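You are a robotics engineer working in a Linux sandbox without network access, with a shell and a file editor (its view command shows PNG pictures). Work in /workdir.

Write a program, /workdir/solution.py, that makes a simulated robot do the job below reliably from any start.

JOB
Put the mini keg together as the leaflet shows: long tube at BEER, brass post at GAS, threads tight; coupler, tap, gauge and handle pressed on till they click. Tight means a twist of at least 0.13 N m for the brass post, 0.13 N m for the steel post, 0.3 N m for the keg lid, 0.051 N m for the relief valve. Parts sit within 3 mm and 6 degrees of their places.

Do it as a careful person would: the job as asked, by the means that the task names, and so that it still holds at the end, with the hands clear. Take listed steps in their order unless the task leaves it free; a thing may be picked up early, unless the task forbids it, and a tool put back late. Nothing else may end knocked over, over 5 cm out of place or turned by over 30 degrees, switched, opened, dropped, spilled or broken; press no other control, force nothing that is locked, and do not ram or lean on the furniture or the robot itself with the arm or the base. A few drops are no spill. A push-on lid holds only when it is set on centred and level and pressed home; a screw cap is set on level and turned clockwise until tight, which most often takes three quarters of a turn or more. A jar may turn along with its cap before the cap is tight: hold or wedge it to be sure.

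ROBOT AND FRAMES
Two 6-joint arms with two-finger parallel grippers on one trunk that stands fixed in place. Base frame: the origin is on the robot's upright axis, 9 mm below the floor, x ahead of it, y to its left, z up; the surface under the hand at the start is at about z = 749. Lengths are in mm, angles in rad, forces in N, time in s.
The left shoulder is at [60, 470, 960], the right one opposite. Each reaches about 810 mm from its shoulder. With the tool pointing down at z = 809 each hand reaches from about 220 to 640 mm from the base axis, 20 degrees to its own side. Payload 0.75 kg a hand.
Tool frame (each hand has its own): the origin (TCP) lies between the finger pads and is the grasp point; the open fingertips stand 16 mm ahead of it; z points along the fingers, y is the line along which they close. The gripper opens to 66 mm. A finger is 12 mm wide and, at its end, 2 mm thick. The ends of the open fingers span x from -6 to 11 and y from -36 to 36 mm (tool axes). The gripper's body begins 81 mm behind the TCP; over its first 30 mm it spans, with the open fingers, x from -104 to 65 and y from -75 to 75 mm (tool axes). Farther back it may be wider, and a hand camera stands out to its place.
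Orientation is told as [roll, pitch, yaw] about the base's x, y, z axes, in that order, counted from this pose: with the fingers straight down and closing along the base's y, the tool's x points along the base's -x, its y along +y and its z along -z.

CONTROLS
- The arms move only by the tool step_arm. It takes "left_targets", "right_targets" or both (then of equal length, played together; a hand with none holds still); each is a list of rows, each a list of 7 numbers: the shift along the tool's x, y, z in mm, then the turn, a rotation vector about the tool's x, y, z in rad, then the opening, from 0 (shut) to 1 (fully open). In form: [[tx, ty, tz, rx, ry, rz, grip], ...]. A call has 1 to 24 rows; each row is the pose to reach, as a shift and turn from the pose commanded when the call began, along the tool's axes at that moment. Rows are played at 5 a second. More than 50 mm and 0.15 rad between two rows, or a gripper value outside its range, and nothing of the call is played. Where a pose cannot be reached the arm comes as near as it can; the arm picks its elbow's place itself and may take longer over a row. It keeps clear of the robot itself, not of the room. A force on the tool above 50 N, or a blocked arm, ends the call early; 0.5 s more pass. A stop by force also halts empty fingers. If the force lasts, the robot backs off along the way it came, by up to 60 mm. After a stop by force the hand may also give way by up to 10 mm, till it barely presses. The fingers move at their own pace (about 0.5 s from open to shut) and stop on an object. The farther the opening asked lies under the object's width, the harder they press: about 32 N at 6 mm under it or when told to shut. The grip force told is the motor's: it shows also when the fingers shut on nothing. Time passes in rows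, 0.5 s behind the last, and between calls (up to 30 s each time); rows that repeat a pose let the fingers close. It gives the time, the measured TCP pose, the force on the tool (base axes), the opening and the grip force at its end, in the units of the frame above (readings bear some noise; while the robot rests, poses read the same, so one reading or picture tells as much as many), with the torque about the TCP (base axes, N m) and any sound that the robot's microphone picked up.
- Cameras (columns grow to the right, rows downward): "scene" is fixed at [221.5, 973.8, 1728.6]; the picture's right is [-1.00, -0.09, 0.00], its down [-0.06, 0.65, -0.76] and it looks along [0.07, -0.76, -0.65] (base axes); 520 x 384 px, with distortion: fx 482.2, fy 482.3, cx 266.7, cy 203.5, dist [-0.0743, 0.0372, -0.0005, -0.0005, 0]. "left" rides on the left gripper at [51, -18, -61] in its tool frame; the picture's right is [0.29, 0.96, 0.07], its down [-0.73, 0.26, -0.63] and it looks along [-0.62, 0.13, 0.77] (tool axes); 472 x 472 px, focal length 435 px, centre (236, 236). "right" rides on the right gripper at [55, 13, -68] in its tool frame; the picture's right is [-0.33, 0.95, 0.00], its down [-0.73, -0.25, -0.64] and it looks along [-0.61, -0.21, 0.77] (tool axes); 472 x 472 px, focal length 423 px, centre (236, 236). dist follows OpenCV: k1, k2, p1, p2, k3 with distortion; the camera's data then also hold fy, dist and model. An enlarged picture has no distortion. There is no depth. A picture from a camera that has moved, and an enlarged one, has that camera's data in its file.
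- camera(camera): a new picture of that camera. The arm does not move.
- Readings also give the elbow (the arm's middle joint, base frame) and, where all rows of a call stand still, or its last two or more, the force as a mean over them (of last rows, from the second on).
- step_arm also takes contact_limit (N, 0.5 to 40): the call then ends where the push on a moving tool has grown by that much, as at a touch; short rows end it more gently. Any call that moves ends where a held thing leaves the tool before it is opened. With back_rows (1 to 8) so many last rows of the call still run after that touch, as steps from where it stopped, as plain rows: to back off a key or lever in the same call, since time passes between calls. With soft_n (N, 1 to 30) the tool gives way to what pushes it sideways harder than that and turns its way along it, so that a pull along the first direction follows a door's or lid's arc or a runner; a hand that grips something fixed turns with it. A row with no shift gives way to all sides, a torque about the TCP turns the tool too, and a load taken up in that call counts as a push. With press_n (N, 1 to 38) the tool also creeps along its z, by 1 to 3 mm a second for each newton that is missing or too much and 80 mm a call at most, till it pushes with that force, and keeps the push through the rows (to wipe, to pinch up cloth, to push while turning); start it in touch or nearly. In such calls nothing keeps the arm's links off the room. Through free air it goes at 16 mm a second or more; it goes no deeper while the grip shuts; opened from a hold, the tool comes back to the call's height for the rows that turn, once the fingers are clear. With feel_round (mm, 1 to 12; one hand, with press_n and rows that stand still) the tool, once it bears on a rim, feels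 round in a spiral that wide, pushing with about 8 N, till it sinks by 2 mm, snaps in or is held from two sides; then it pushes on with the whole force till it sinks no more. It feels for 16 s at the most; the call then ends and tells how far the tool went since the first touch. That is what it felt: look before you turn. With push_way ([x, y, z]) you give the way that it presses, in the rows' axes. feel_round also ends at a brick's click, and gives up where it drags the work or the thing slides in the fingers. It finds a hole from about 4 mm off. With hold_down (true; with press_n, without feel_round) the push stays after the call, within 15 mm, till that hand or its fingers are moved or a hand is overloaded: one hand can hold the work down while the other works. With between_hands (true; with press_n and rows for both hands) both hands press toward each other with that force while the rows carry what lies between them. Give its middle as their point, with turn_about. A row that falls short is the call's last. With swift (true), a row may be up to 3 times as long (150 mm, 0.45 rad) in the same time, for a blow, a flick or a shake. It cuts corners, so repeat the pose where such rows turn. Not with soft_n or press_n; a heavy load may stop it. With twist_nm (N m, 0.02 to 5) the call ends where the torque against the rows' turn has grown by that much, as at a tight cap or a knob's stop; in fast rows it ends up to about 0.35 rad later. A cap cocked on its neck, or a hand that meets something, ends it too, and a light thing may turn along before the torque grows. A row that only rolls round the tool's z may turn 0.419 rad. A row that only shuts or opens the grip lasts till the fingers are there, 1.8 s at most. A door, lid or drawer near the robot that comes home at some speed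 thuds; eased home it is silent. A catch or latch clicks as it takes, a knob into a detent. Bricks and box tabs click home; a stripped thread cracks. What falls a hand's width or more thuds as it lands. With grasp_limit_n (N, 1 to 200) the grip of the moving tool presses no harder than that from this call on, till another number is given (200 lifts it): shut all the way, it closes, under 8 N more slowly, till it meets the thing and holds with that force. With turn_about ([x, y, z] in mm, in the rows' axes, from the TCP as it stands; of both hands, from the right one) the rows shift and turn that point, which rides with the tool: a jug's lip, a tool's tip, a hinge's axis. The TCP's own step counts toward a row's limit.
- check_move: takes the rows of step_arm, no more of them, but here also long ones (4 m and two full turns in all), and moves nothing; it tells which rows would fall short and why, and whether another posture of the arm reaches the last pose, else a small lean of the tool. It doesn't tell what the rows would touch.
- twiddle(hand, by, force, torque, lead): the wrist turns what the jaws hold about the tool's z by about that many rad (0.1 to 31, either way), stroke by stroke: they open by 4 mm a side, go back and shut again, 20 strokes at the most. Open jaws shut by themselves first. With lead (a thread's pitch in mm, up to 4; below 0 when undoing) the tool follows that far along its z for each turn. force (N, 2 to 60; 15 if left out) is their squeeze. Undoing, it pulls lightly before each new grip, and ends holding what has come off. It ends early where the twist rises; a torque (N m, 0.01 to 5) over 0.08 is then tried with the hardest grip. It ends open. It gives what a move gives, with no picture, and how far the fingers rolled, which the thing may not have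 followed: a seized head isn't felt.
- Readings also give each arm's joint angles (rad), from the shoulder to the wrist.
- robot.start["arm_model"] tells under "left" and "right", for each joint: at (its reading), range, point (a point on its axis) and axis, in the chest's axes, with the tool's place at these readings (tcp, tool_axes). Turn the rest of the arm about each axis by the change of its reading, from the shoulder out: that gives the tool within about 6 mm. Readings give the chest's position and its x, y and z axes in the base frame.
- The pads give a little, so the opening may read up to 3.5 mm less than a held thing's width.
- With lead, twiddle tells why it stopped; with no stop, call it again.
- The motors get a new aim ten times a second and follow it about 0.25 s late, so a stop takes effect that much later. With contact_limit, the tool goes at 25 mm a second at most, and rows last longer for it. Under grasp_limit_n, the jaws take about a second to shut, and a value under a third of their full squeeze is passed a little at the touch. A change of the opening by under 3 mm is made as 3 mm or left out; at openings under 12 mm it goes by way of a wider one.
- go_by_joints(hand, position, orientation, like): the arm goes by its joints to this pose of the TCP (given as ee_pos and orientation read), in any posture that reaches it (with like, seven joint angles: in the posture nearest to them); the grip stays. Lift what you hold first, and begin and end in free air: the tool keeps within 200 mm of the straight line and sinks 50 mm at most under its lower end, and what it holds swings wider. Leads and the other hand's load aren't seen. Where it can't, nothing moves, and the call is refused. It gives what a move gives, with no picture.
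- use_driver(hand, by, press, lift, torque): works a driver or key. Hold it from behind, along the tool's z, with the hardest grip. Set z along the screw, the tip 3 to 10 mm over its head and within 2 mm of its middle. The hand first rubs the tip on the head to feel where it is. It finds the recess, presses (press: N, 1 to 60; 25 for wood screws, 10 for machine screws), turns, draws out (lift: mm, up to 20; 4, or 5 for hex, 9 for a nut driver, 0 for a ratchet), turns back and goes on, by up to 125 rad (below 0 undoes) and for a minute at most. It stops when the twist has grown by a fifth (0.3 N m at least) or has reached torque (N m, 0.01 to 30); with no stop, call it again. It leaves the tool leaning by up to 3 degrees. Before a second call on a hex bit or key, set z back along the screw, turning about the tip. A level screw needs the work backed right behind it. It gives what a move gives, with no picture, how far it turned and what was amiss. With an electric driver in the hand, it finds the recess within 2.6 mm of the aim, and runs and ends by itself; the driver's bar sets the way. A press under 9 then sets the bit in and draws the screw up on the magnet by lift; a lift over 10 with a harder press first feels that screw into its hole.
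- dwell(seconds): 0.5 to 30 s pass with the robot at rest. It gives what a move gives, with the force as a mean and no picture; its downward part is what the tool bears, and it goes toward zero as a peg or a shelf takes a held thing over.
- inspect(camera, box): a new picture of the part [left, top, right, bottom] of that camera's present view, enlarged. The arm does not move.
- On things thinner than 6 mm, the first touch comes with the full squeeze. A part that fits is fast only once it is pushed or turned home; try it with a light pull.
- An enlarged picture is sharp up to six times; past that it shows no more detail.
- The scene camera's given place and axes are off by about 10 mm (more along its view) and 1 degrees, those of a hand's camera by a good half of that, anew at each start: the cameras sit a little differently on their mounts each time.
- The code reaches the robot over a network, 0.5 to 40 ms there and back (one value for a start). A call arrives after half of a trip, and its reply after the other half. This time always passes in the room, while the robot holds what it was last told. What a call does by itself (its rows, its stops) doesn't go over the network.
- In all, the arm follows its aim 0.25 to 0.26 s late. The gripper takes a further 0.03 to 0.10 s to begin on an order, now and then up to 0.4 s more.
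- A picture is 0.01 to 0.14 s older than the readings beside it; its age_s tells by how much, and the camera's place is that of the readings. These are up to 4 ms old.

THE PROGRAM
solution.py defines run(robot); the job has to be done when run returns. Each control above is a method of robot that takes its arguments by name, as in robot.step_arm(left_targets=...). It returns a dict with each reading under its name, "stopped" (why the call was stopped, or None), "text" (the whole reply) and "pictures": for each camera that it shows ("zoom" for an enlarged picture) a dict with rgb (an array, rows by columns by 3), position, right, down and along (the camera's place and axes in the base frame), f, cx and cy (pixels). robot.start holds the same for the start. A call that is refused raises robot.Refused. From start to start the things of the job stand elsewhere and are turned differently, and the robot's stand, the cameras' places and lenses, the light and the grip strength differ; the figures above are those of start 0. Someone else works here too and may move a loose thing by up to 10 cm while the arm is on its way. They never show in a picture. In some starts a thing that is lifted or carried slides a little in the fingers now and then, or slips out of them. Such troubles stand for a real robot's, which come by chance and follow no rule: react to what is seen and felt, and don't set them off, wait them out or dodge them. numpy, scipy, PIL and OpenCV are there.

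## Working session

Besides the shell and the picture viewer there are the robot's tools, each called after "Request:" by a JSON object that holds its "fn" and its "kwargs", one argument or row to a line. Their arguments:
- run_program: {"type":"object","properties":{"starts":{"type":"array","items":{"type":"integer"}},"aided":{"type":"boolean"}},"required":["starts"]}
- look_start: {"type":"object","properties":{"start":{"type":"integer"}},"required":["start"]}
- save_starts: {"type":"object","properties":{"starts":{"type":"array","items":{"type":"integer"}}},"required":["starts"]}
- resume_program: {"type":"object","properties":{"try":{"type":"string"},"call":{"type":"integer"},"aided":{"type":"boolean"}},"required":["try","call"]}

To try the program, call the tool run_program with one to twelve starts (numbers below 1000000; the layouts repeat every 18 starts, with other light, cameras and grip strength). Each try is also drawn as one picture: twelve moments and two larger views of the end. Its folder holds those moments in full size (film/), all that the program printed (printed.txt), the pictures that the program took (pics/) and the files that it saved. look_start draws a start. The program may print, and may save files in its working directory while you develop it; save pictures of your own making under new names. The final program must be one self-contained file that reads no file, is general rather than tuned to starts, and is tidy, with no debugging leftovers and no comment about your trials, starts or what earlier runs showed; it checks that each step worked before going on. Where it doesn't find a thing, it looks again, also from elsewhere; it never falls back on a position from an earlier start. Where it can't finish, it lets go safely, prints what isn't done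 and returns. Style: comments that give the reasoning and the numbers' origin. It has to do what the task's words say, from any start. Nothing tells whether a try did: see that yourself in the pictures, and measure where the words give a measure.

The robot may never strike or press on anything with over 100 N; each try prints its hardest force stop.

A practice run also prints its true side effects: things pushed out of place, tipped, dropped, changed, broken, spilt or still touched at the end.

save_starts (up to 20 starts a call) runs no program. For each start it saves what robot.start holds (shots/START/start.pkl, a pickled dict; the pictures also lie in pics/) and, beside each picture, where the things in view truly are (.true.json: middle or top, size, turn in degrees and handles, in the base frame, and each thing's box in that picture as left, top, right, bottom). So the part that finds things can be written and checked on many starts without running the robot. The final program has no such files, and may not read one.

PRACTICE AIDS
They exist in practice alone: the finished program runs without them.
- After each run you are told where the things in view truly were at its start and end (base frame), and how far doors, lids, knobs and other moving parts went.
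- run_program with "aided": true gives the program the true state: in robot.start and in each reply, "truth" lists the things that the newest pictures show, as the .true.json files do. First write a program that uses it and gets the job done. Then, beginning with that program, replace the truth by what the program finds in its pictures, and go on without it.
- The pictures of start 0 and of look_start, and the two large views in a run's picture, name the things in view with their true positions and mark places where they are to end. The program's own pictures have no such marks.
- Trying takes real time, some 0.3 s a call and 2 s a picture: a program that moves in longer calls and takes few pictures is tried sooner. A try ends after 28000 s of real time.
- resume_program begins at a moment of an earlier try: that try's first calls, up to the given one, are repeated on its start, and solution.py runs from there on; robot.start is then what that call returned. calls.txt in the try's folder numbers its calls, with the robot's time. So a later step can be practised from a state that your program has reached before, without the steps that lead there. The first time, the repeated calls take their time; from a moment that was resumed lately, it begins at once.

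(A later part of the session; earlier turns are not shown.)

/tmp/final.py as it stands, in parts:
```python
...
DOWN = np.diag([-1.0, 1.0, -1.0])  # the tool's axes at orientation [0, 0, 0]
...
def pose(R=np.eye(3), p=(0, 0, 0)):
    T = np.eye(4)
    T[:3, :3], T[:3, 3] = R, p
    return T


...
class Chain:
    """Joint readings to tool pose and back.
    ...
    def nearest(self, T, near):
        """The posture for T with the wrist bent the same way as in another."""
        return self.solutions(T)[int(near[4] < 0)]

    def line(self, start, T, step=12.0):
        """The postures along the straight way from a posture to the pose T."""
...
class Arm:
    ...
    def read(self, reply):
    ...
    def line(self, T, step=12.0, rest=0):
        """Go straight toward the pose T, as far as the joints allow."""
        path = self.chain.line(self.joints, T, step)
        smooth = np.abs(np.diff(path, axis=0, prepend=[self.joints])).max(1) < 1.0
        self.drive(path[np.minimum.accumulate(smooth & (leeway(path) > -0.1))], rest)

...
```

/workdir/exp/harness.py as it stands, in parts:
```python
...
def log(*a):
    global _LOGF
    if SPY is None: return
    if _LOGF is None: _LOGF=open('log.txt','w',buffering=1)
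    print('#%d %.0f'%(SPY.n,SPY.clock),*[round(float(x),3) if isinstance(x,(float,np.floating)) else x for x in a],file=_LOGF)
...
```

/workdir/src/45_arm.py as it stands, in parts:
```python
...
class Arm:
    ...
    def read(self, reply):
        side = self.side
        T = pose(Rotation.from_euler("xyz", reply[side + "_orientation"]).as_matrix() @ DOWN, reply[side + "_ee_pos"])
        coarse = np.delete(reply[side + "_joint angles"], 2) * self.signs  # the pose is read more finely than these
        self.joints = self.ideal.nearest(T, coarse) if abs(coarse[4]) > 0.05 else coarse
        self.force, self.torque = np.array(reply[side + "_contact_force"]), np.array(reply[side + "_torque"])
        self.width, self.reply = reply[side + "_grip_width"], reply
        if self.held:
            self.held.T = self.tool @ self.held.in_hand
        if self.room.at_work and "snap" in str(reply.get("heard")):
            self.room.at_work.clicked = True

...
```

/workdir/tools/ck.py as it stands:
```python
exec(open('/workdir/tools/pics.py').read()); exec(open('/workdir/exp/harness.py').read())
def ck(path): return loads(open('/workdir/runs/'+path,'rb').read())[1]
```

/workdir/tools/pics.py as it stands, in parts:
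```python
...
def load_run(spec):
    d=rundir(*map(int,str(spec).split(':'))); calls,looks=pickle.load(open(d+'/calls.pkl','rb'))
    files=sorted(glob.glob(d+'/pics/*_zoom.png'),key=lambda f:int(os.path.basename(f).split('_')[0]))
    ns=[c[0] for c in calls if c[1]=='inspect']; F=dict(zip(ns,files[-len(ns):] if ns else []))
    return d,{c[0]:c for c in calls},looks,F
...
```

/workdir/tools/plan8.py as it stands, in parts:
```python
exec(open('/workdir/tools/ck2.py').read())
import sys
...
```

View /tmp/m.png

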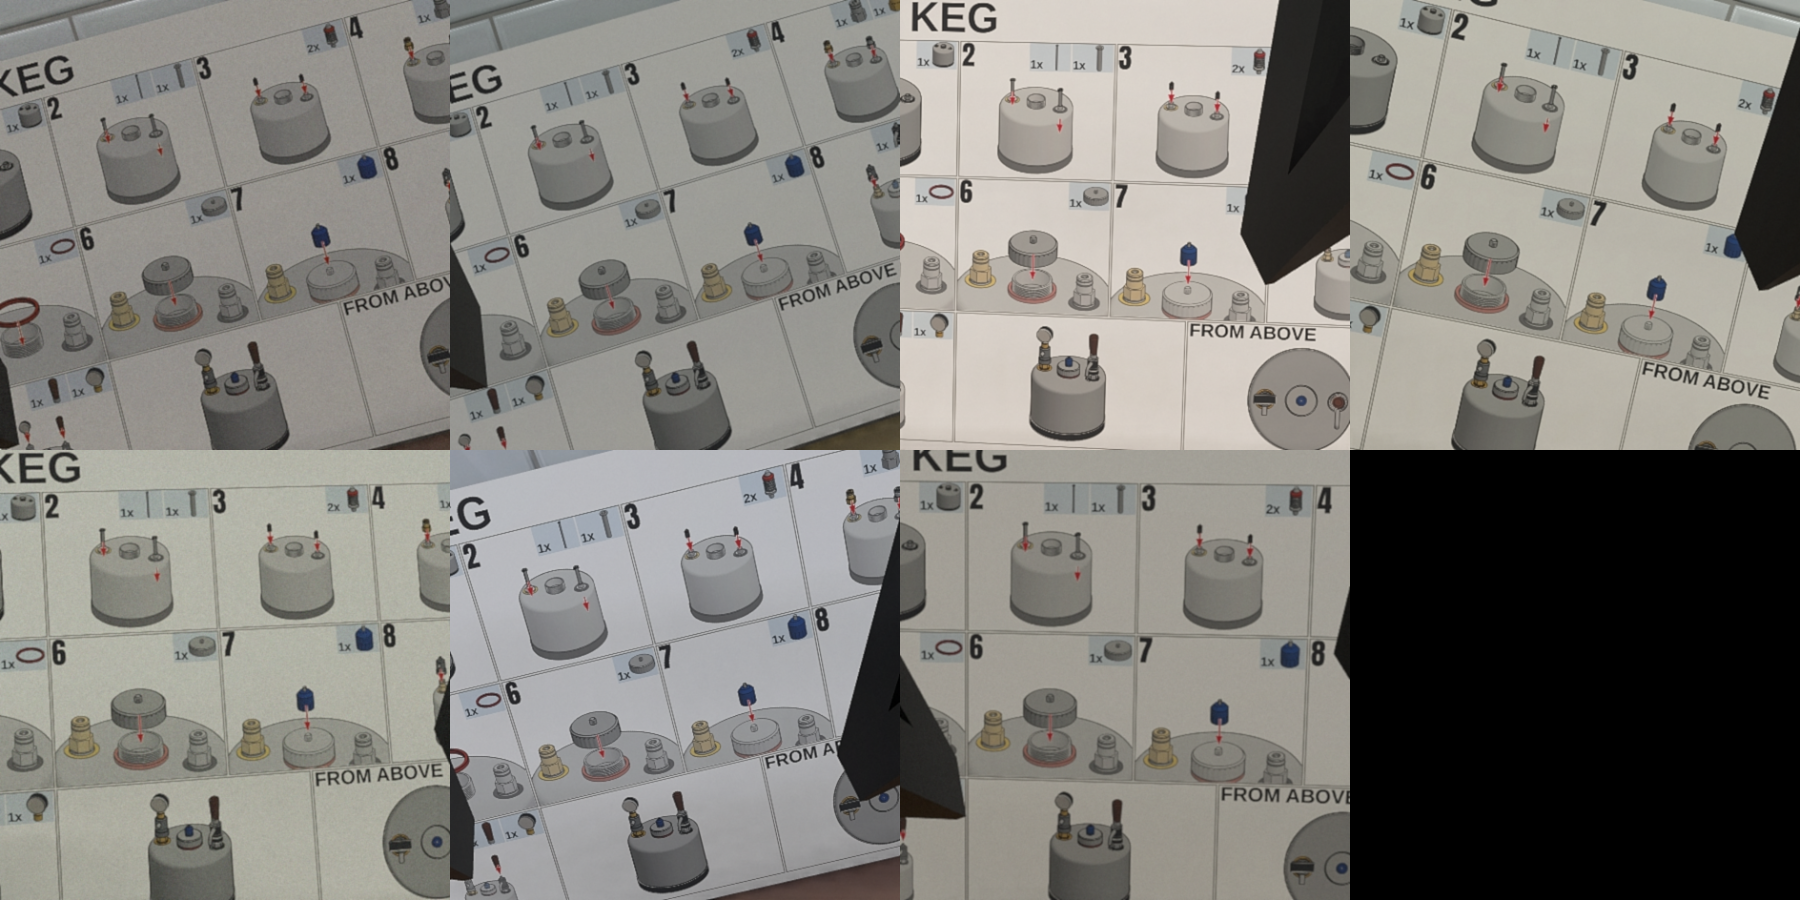

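```bash
cd /workdir; cat > tools/tight.py <<'E'
import sys,glob,re,numpy as np
for run in sys.argv[1:]:
  for d in sorted(glob.glob('/workdir/runs/%s_start*'%run)):
    out=[];tw=[];n=0
    for l in open(d+'/log.txt'):
        w=l.split()
        if ' tighten ' in l: tw.append(float(w[-2]))
        if ' stroke ' in l:
            n+=1
            if ' False True ' in l: out.append('%s n%d %.2f>%s'%(w[3][:5],n,np.median(tw[:3]),'/'.join('%.2f'%x for x in tw[-3:]).replace('0.','.'))); n=0
            tw=[]
    print(d.split('start')[1],' | '.join(out))
E
python3 tools/tight.py 047; tools/L 047 58 0 2000 | grep -A32 "===== valve" | grep -c . ; awk '/===== valve/,/CHECKPOINT/' runs/047_start58/log.txt | grep "tighten\|stroke" | sed -E 's/^#[0-9]+ [0-9]+ +//; s/ +/ /g' | tail -14
```

```text
49 brass n5 0.15>.23/.27/.26 | steel n5 0.13>.23/.28/.24 | lid n5 0.18>.23/.39/.81 | valve n4 0.07>.08/.17/.33
50 brass n5 0.12>.12/.17/.32 | steel n5 0.13>.10/.17/.30 | lid n5 0.24>.23/.21/.54 | valve n5 0.11>.12/.09/.26
51 brass n6 0.10>.00/.02/.04 | steel n6 0.07>.21/.28/.25 | lid n5 0.22>.40/.46/.46 | valve n4 0.10>.10/.11/.16
52 brass n5 0.10>.11/.18/.35 | steel n5 0.07>.10/.22/.37 | lid n5 0.25>.36/.43/.80 | valve n5 0.07>.06/.18/.39
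53 brass n4 0.27>.23/.28/.27 | steel n4 0.13>.23/.25/.26 | lid n5 0.19>.20/.43/.74 | valve n4 0.03>.01/.15/.21
54 brass n6 0.13>.24/.21/.24 | steel n5 0.29>.20/.38 | lid n5 0.21>.31/.32/.50 | valve n5 0.07>.08/.14/.29
55 brass n4 0.20>.16/.23/.43 | steel n4 0.16>.22/.22/.40 | lid n5 0.22>.40/.38/.56 | valve n5 0.04>.12/.16/.29
56 brass n5 0.18>.19/.21/.27 | steel n4 0.08>.12/.11/.32 | lid n5 0.17>.41/.39/.66 | valve n5 0.06>.09/.09/.25
57 brass n5 0.13>.17/.19/.37 | steel n5 0.16>.19/.24/.27 | lid n4 0.21>.44/.44/.69 | valve n5 0.07>.06/.10/.20
58 brass n4 0.12>.14/.09/.34 | steel n4 0.24>.14/.24/.39 | lid n5 0.30>.39/.36/.62 | valve n5 0.05>.08/.13/.21
59 brass n5 0.13>.23/.26/.25 | steel n5 0.15>.20/.25/.25 | lid n5 0.24>.30/.26/.55 | valve n5 0.07>.11/.15/.25
60 brass n5 0.16>.21/.27/.30 | steel n4 0.20>.24/.22/.27 | lid n5 0.27>.40/.44/.62 | valve n5 0.13>.04/.22
33
tighten 3 [-0.101 0.101 -0.107 0.002 -0. -0.035] [-0.4 0. 4.4] 0.07 17.4
tighten 4 [-0.1 0.101 -0.107 0.002 -0. -0.053] [-0.3 -0.4 4.7] 0.07 17.4
tighten 5 [-0.1 0.1 -0.107 0.002 -0.001 -0.065] [-0.4 -0.2 4.7] 0.08 17.4
tighten 6 [-0.199 0.1 -0.107 0.002 -0.001 -0.075] [0.3 0.3 4.6] 0.03 17.4
tighten 7 [-0.202 0.202 -0.111 0.003 0. -0.085] [ 0. -0.1 4.5] 0.09 17.4
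tighten 8 [-0.202 0.202 -0.111 0.003 0. -0.096] [-1. 1.3 4.3] 0.06 17.4
tighten 9 [-0.302 0.202 -0.104 0.002 0.001 -0.113] [-0.4 0.2 4.1] 0.08 17.4
tighten 10 [-0.302 0.202 -0.104 0.002 0.001 -0.126] [1.1 1.3 5.1] 0.08 17.4
tighten 11 [-0.301 0.202 -0.104 0.001 0.001 -0.137] [-0.1 1.1 4.2] 0.07 17.4
tighten 12 [-0.303 0.203 -0.106 0.002 0.001 -0.147] [-0.3 0.4 3.6] 0.07 17.4
tighten 13 [-0.305 0.204 -0.108 0.003 0.002 -0.157] [-0.2 1.1 4.7] 0.08 17.4
tighten 14 [-0.403 0.303 -0.109 0.003 0.001 -0.175] [-0.7 0.1 3.5] 0.13 17.4
tighten 15 [-0.4 0.302 -0.106 0.002 0.001 -0.176] [-0.4 0.8 3.8] 0.21 17.4
stroke valve False True -2.669 0.21 [-3.067 -2.295 -0.533]
```

```bash
cd /workdir && cat > tools/tightplot.py <<'E'
import sys,glob,re,numpy as np,cv2
W,H=440,330
names=['brass','steel','lid','valve']; need=[.13,.13,.3,.051]
ds=[d for run in sys.argv[1:] for d in sorted(glob.glob('/workdir/runs/%s_start*'%run))]
w,h=150,200
img=np.full((4*h,len(ds)*w,3),255,np.uint8)
for j,d in enumerate(ds):
    seq=[];k={}
    for l in open(d+'/log.txt'):
        ws=l.split()
        if ' tighten ' in l: seq.append((-float(re.search(r'\[(.*?)\]',l)[1].split()[5]),float(ws[-2])))
        if ' stroke ' in l and seq:
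            i=names.index(ws[3]); top=[.5,.5,.9,.4][i]; k[i]=k.get(i,-1)+1
            P=lambda a,t:(int(j*w+5+a/0.8*(w-10)),int((i+1)*h-10-t/top*(h-12)))
            cv2.line(img,P(0,0),P(.8,0),(150,150,150)); cv2.line(img,P(0,need[i]),P(.8,need[i]),(0,180,0)); cv2.line(img,P(0,0),P(0,top),(150,150,150))
            c=[(0,0,220),(220,0,0),(0,0,0)][min(k[i],2)]
            for a,b in zip(seq,seq[1:]): cv2.line(img,P(*a),P(*b),c,1,cv2.LINE_AA)
            for a in seq: cv2.circle(img,P(*a),1,c,-1)
            cv2.putText(img,d.split('start')[1]+' '+ws[3],(j*w+20,i*h+12),0,.4,(0,0,0)); seq=[]
cv2.imwrite('/tmp/m.png',img)
E
python3 tools/tightplot.py 047
```

```text
(no output)
```

View /tmp/m.png

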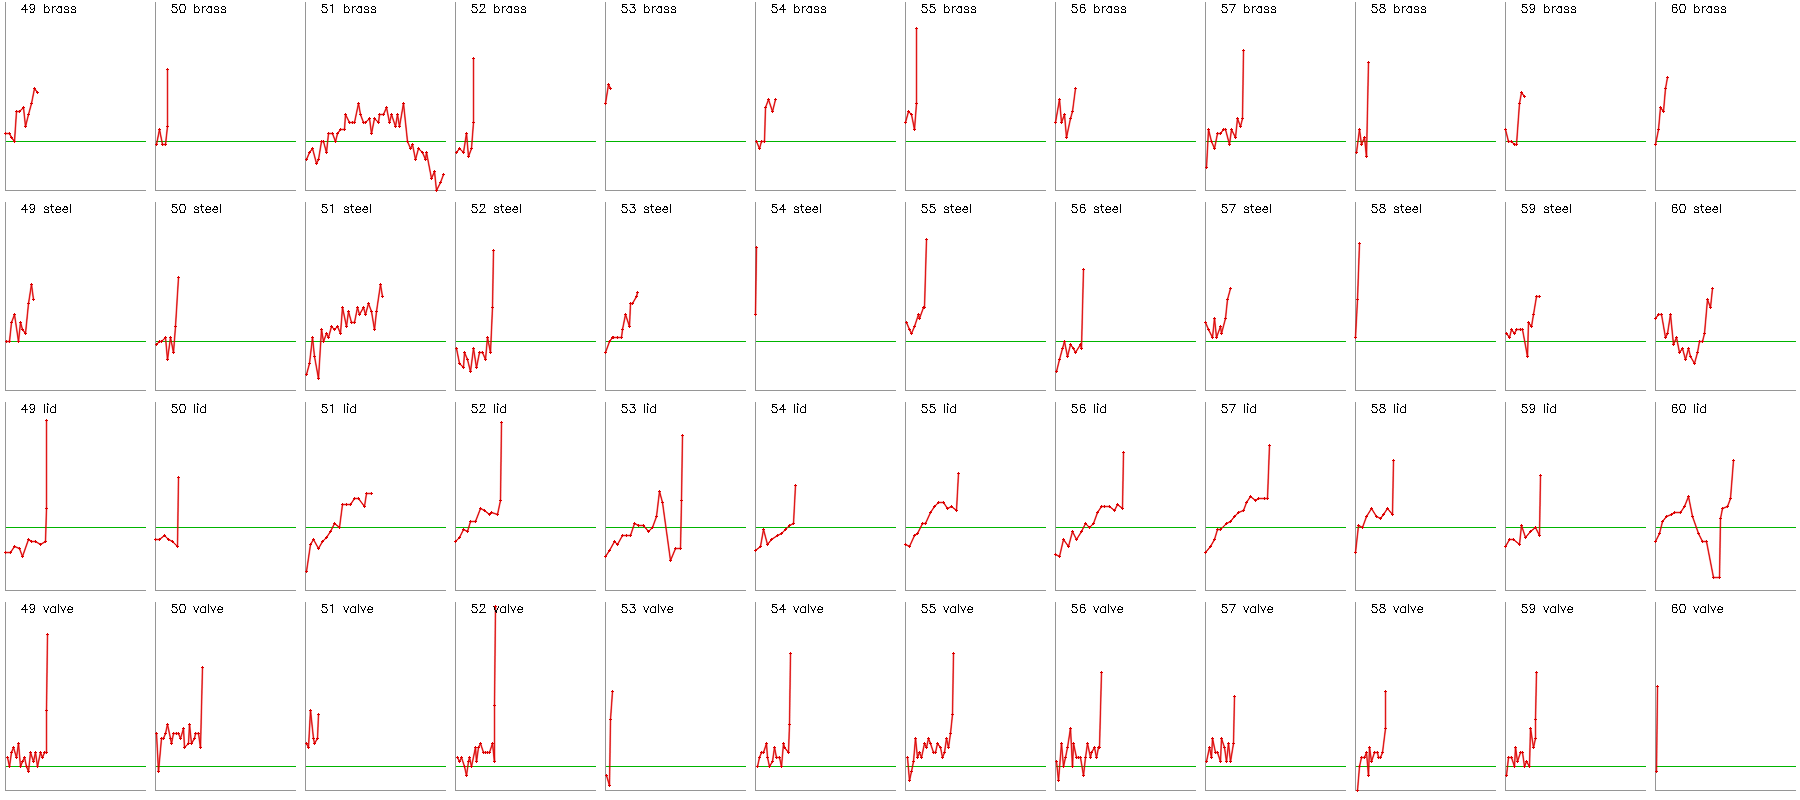

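```bash
cd /workdir && cat > tools/tightplot.py <<'E'
exec(open('/workdir/tools/ck2.py').read())
import sys,glob,re
names=['brass','steel','lid','valve']; need=[.13,.13,.3,.051]
ds=[d for run in sys.argv[1:] for d in sorted(glob.glob('/workdir/runs/%s_start*'%run))]
w,h=150,200
img=np.full((4*h,len(ds)*w,3),255,np.uint8)
for j,d in enumerate(ds):
    seq=[];k={}; C={c[0]:c for c in pickle.load(open(d+'/calls.pkl','rb'))[0]}
    for l in open(d+'/log.txt'):
        ws=l.split()
        if ' tighten ' in l:
            _,_,a,r=C[int(ws[0][1:])]; s=a['hand']; Rr=Rotation.from_euler('xyz',r[s+'_orientation']).as_matrix()@DOWN
            sg=1 if s=='left' else -1; ch=Chain(np.array([60,470.*sg,960])); cmd=np.delete(a['like'],2)*[-sg,1,1,-sg,1,-sg]
            q=ch.nearest(pose(Rr,r[s+'_ee_pos']),cmd)
            seq.append((-float(re.search(r'\[(.*?)\]',l)[1].split()[5]),-Rr[:,2]@r[s+'_torque'],10*(cmd-q)[5]))
        if ' stroke ' in l and seq:
            i=names.index(ws[3]); top=[.6,.6,.9,.4][i]; k[i]=k.get(i,-1)+1
            P=lambda a,t:(int(j*w+5+a/max(0.8,seq[-1][0])*(w-10)),int((i+1)*h-10-t/top*(h-12)))
            cv2.line(img,P(0,0),P(.8,0),(150,150,150)); cv2.line(img,P(0,need[i]),P(.8,need[i]),(0,180,0)); cv2.line(img,P(0,0),P(0,top),(150,150,150))
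            for m,c in ((1,(160,160,255)),(2,(220,0,0) if k[i]==0 else (0,0,0))):
                for a,b in zip(seq,seq[1:]): cv2.line(img,P(a[0],a[m]),P(b[0],b[m]),c,1,cv2.LINE_AA)
            cv2.putText(img,d.split('start')[1]+' '+ws[3],(j*w+20,i*h+12),0,.4,(0,0,0)); seq=[]
cv2.imwrite('/tmp/m.png',img)
E
python3 tools/tightplot.py 047;  awk '/===== brass/,/CHECKPOINT/' runs/047_start51/log.txt | grep "stroke\| keg 0\|on seat brass\|squeeze" | sed -E 's/^#[0-9]+ [0-9]+ +//; s/ +/ /g' | tail -14 | cut -c1-100
```

```text
keg 0.716 115.731 [ 0.205 0.097 -0.005]
squeeze brass post 18.7 19.743 [-0.512 -0.284 -0.122]
stroke brass post False False 2.896 0.0 [ 0.042 0.562 -2.983]
keg 0.707 118.173 [-0.299 0.008 -0.007]
squeeze brass post 18.7 19.743 [-0.202 -0.101 0. ]
stroke brass post False False 2.897 0.0 [-1.024 1.74 -4.16 ]
keg 0.719 118.572 [-0.876 0.957 -0.009]
squeeze brass post 18.7 19.743 [ 0.186 -0.201 -0. ]
stroke brass post True False 1.554 -0.05 [-1.737 2.524 -4.135]
keg 0.734 120.319 [-0.037 0.011 -0.005]
squeeze brass post 18.4 19.743 [0.003 0.102 0.1 ]
stroke brass post False True -2.053 0.04 [ 0.501 5.107 -4.276]
keg 0.745 362.543 [-1.524 -0.154 -0.023]
on seat brass post 0.559 336.736 0.846 [0.037 2.768 0.008 0.095]
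```

View /tmp/m.png

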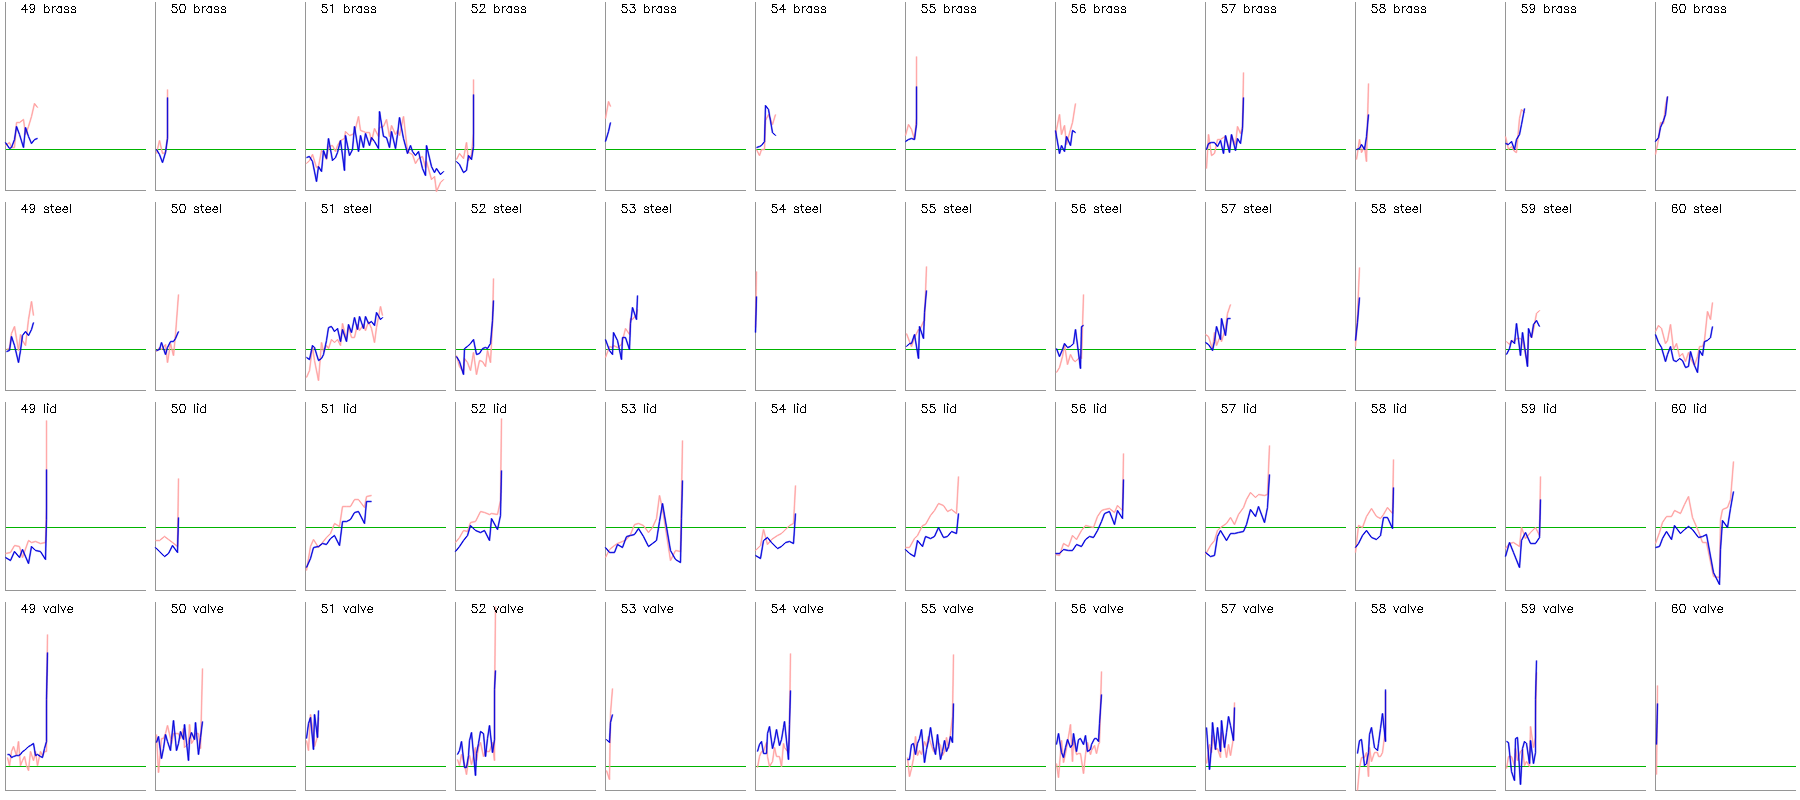

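```bash
cd /workdir && wc -l src/* && cat src/72*
```

```text
    12 src/00_head.py
    92 src/10_geometry.py
   168 src/20_solids.py
   120 src/25_parts.py
   189 src/30_picture.py
   109 src/35_chain.py
   133 src/40_room.py
   327 src/45_arm.py
   113 src/50_calibration.py
   113 src/55_recognise.py
   138 src/57_survey.py
   186 src/60_grasps.py
   201 src/62_looking.py
   234 src/65_handling.py
   155 src/70_setting.py
   150 src/72_fastening.py
    78 src/75_keg.py
   111 src/80_job.py
  2629 total
# ---------------------------------------------------------------------------
# Screwing parts tight and pressing them home.
# ---------------------------------------------------------------------------
def tighten(arm, needed):
    """Turn on in small steps with the full grip. Gives whether the twist was well over the needed one.

    The reading includes about 0.05 N m of the wrist's own friction. Bearing down keeps the keg from turning along.
    """
    arm.relax()
    start, twists = arm.tool, [0, 0]
    for step, angle in enumerate(np.arange(0.02, 0.8, 0.01 + 0.05 * needed), 1):  # finer for a small thread, which might strip
        arm.bear(start @ turned_about(np.eye(4), rz(angle), PINCH), PINCH, min(1.5 * step, 50 * needed))
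        twists.append(arm.torque[2])
        log("   tighten", step, difference(arm.tool, start), arm.force, arm.torque[2], arm.width)
        surely = max(sorted(twists)[-2], max(twists) - 0.05)  # one reading alone may be noise
        if surely > 1.2 * needed + 0.08:
            break
    return surely > needed + 0.08


def screw(room, part):
    """Run a part down its thread, nearly a turn to the stroke, with the wrist's axis right over it."""
    seat, (needed, tips, force) = part.seat, THREADS[part.name]
    height, width = check_seat(room, part).height, PINCHES[part.name][0][1] * room.scale
    arm = arms_near(room, part.place)[0]

    def posture():
        joints = arm.chain.solutions(pose(DOWN, room.seat_pose(seat, height + tips)[:3, 3] + 16 * EZ))[0]
        return np.r_[joints[:5], LOWEST[5] + 0.15]

    approach(arm, arm.chain.tool(posture()), posture(), opening_for(width), 30)
    snug = False
    for stroke in range(9):
        # The pads' middle is beside the wrist's axis; for the last twist it is they that are centred.
        close_in(arm, arm.chain.tool(posture()) @ at(-PINCH[0] * snug, 0, 0), 0.6)
        squeeze(arm, width, part.name, 200 if snug else force)
        if snug:
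            snug, tight = False, tighten(arm, needed)
        else:
            arm.bear(arm.tool, np.zeros(3), 3)  # else the thread draws the keg up off the table, and it spins along
            stopped = arm.roll(HIGHEST[5] - 0.1 - arm.joints[5], 0.3, twist_nm=0.04 + 0.2 * needed)
            snug, tight = bool(stopped) or stroke > 3, False  # the threads are 2.7 to 3.5 turns long
        log("stroke", part.name, snug, tight, arm.joints[5], arm.torque[2], apply(inv(room.seat_pose(seat, height + tips)), apply(arm.tool, EZ * 16)))
        let_go(arm, 30)
        if tight:
            break
        if not refit_keg(room, [arm.look()], 4):
            raise Trouble("the keg has turned along")
        height = max(height - 1.4, seat.home)
    else:
        raise Trouble(f"the {part.name} does not get tight")
    if check_seat(room, part).height > seat.home + 1.3:
        raise Trouble(f"the {part.name} is not down its thread")


def push(room, part, top, opening, headings):
    """Set the fingertips on the top of a part. Gives the arm, its pose and the point of it that touches.

    They open along one of the headings, the earlier the better, and lean where the arm would not reach otherwise.
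    """
    choices = list(itertools.product(enumerate(headings), (0, np.pi), np.arange(-0.6, 0.61, 0.1)))
    points = np.array([(3.25 + 5 * np.sign(round(lean, 2)), 0, 16) for *_, lean in choices])  # the tips' lower corner
    tools = np.array([pose(rz(angle + flip + np.pi / 2) @ DOWN @ ry(-lean), top) @ at(*-point)
                      for ((_, angle), flip, lean), point in zip(choices, points)])
    extra = np.array([0.05 * rank + 4 * abs(lean) for (rank, _), _, lean in choices])
    options = []
    for arm in room.arms:
        costs, postures = reach_costs(arm, tools, opening, 25, [part, room.keg], 0)
        best = np.argmin(costs + extra)
        options.append((costs[best] + extra[best], arm, tools[best], points[best], postures[best]))
    cost, arm, tool, point, posture = min(options, key=lambda option: option[0])
    if not np.isfinite(cost):
        raise Trouble(f"no hand reaches the top of the {part.name}")
    log("push", part.name, arm.side, cost, np.arccos(-tool[2, 2]), posture)
    park(other_arm(arm))
    arm.opening = opening
    arm.travel(arm.reach(shifted(tool, EZ * 25), posture))
    arm.grip(opening, grasp_limit_n=200)
    arm.engaged = True
    return arm, tool, point


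def turn_right(room, part):
    """Turn a part on its seat till it points as in the leaflet. Gives how it sits."""
    for attempt in range(4):
        sits = check_seat(room, part)
        if part.name not in POINTED or abs(sits.spin) < 0.04 + 0.015 * attempt:
            return sits
        pinches = [(T, width) for T, width, _, cost in list_grasps(part, room.scale) if cost < 0.2]
        part.T = drag(room, part, pinches, room.seat_pose(part.seat, sits.height))
    raise Trouble(f"the {part.name} does not turn")


def click_on(room, part):
    top, opening = np.multiply(PUSHES[part.name], room.scale)
    sits = turn_right(room, part)
    if not part.clicked:
        # The gauge's top is a crest along its y: fingertips that open along it lie across it.
        headings = heading(room.keg.T[:3, 1]) + np.array(sorted(SPINS[:12] - np.pi / 2, key=abs))
        arm, tool, point = push(room, part, apply(room.seat_pose(part.seat, sits.height), EZ * top), opening, headings)
        arm.aim(shifted(tool, EZ * 3), point, -EZ, 0.7)
        arm.glide(tool)
        for force in range(0, 45, 4):  # push fits take up to 28 N
            if part.clicked or arm.force[2] > 40 or norm(apply(arm.tool, point) - apply(tool, point)) > 6:
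                break
            arm.bear(tool, point, force)
            log("   bear", force, apply(arm.tool, point) - apply(tool, point), arm.force, part.clicked)
        arm.bear(tool, point, 0)
        arm.line(shifted(tool, EZ * 25), 8, 1)
        arm.engaged = False
        turn_right(room, part)
    if not part.clicked:
        raise Trouble(f"the {part.name} has not clicked")


def flatten_seal(room, part):
    """Stroke a cocked seal down the neck on both sides till it lies flat."""
    angle, neck = 0, 2 * NECK_RADIUS * room.scale
    for attempt in itertools.count():
        sits = check_seat(room, part)
        if sits.height < 1.5 and sits.tilt < 0.06:
            return
        if attempt == 5:
            raise unseated(room, part, "hangs on the neck's rim")
        angle = heading(part.T[:3, 2]) if sits.tilt > 0.1 else angle + np.pi / 3
        top = room.seat_pose(part.seat, 5.5)[:3, 3]
        arm, tool, point = push(room, part, top, neck + 1.7, angle + np.array([0, 0.3, -0.3, 0.6, -0.6]))
        if sits.tilt > 0.32 or sits.height > 12:  # it hangs over the rim: opening fingers shove it off from inside
            arm.grip(4)
            arm.aim(shifted(tool, EZ * ((NECK_HEIGHT - 5.5) * room.scale + 1.5)), point, -EZ, 0.5)
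            arm.grip(neck - 4)
            log("  spread", arm.width, neck - 4, arm.force)
            arm.grip(neck - 20)
            arm.line(shifted(tool, EZ * 25), 8)
            arm.grip(neck + 1.7)
        arm.aim(shifted(tool, EZ * 20), point, -EZ, 0.5)
        lower(arm, tool, point, 0)
        arm.line(shifted(tool, EZ * 30), 8, 1)
        arm.engaged = False


def fasten(room, part):
    if part.name in THREADS:
        screw(room, part)
    elif part.name in PUSHES:
        click_on(room, part)
    elif part.name == "seal":
        flatten_seal(room, part)
    elif check_seat(room, part).height > part.seat.home + 2:
        raise unseated(room, part, "has not dropped home")
```

```bash
cd /workdir && cat src/80* && cat tools/final.py && cat exp/job.py
```

```text
# ---------------------------------------------------------------------------
# The job.
# ---------------------------------------------------------------------------
TRIES = 8  # for each step


def disengage(room):
    """Get the hands off whatever they were at. A part that is still in the fingers stays there."""
    for arm in room.arms:
        if arm.held:
            arm.grip(arm.opening)
            if arm.width < 0.8:
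                room.forget(arm.held)
                arm.held.in_hand = arm.held = None
        if arm.engaged and not arm.held:
            let_go(arm)
        elif arm.engaged or arm.held and arm.held.seat.entry * room.scale + room.keg.place[2] > arm.held.place[2]:
            arm.engaged = False
            arm.line(shifted(arm.tool, EZ * LIFT), 8)


def make_room(room, part):
    """Clear away the nearest neighbour of a part that no grasp gets at. The keg keeps off it from now on."""
    part.cramped = True
    near = [other for other in room.loose if other is not part and on_table(room, other) and other.distance(part.centre) < 150]
    for other in sorted(near, key=lambda other: other.distance(part.centre)):
        with contextlib.suppress(Unreachable):
            return set_aside(room, other, lambda spots: norm(spots - part.centre) - 160)


def persist(room, step, *arguments):
    """Do a step; after trouble, tidy up, look again and try anew."""
    trouble = None
    for attempt in range(TRIES):
        try:
            if trouble:
                disengage(room)
                if room.parts:
                    find_keg(room)
                for arm in room.arms:
                    if arm.held and (isinstance(trouble, Lost) or attempt % 3 == 0):
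                        set_aside(room, arm.held)
                if isinstance(trouble, Unreachable) and room.at_work:
                    make_room(room, room.at_work)
            return step(room, *arguments)
        except (Trouble, ValueError) as error:
            log("TROUBLE", error, __import__("traceback").format_exc() if not isinstance(error, Trouble) else "")
            trouble = error
    raise trouble


def find_parts(room):
    room.parts = room.parts or [Part(seat, room.scale) for seat in SEATS]
    for _ in range(3):  # a part that is still missing then may be hidden behind the keg, and is searched for in its turn
        survey(room)
        if len(room.holders) == 2 and all(part in room.things for part in room.parts):
            break


def fit_up_to(room, last):
    """Fit a part, and before it any earlier one that has come off again."""
    for part in room.parts[:room.parts.index(last) + 1]:
        if not part.done:
            for arm in room.arms:
                if arm.held not in (None, part):
                    set_aside(room, arm.held)
            room.at_work = part
            over_seat = norm((part.place - room.seat_pose(part.seat, 0)[:3, 3])[:2]) < 12
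            if over_seat and part in room.loose and part.in_hand is None and not part.perched:
                room.forget(part)
            if part not in room.things:  # one that slipped from the fingers may have dropped onto its seat
                room.things.append(part)
                room.fitted.append(part)
                part.T = room.seat_pose(part.seat, part.seat.loose)
                with contextlib.suppress(Trouble):
                    check_seat(room, part)
            if part.in_hand is None:
                place_keg(room)
            if part not in room.fitted:
                set_on(room, part)
            fasten(room, part)
            part.done = True


def withdraw(room):
    """Leave the hands empty and clear of the work."""
    with contextlib.suppress(Trouble):
        disengage(room)
    for arm in room.arms:
        with contextlib.suppress(Trouble):
            if arm.held:
                set_aside(room, arm.held)
    for arm in room.arms:
        with contextlib.suppress(Trouble):
            park(arm)


def run(robot):
    room = Room()
    for side in ("left", "right"):
        Arm(robot, side, room)
    try:
        persist(room, calibrate)
        persist(room, find_parts)
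        for part in room.parts:
            persist(room, fit_up_to, part)
        print("The keg is put together.")
    except (Trouble, ValueError) as trouble:
        done = [part.seat for part in room.parts if part.done]
        print(f"Gave up: {trouble}. Not done: {', '.join(seat.name for seat in SEATS if seat not in done)}.")
    withdraw(room)
#!/usr/bin/env python3
"""src/*.py without the dev lines -> solution.py (or the file given)"""
import glob,re,sys
s='\n\n'.join(open(f).read() for f in sorted(glob.glob('/workdir/src/*.py')))
s=re.sub(r' *if fit\.score > 0\.15:\n +log\(.*\n','',s)
s=re.sub(r'(?m)^ +(log\(.*|fit\.parts = .*|before = arm\.tool|.*# dev)\n','',s)
assert not re.search(r'\blog\(',s.replace('np.log(',''))
compile(s,'solution.py','exec'); open(sys.argv[1] if sys.argv[1:] else '/workdir/solution.py','w').write(s)
TN={'short tube':'short gas tube','long tube':'long dip tube','poppet':'poppet','brass post':'brass post','steel post':'steel post','seal':'lid seal','lid':'keg lid','valve':'relief valve','coupler':'gas coupler','tap':'beer tap','gauge':'pressure gauge','handle':'tap handle','keg':'mini keg'}
STOP=None
def tr(robot,*names):
    if not robot.truth: return
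    robot.camera(camera='scene')
    for n in names: log('TRUTH',n,[(t['centre'],t['yaw'],t['tilt'],t['foot_top_z']) for t in robot.truth.get(TN[n],[])])
def main(robot,room):
    if room is None:
        room=Room(); [Arm(robot,s,room) for s in('left','right')]; room.stage=0
    try:
        if room.stage<1: persist(room,calibrate); room.stage=1; checkpoint('cal',room)
        if room.stage<2:
            persist(room,find_parts); room.stage=2; checkpoint('found',room)
            miss=[p.name for p in room.parts if p not in room.things]
            if miss: print('missing',miss)
        if STOP=='found': return
        if room.stage<3: persist(room,place_keg); room.stage=3; tr(robot,'keg'); checkpoint('keg',room)
        if STOP=='keg': return
        for i,part in enumerate(room.parts):
            if part.done: continue
            log('=====',part.name); persist(room,fit_up_to,part); tr(robot,part.name,'keg'); checkpoint('p%d'%i,room)
            if STOP==i: return
        print('DONE')
    except Trouble as t: print('GAVE UP',t,room.at_work and room.at_work.name)
    withdraw(room)
```

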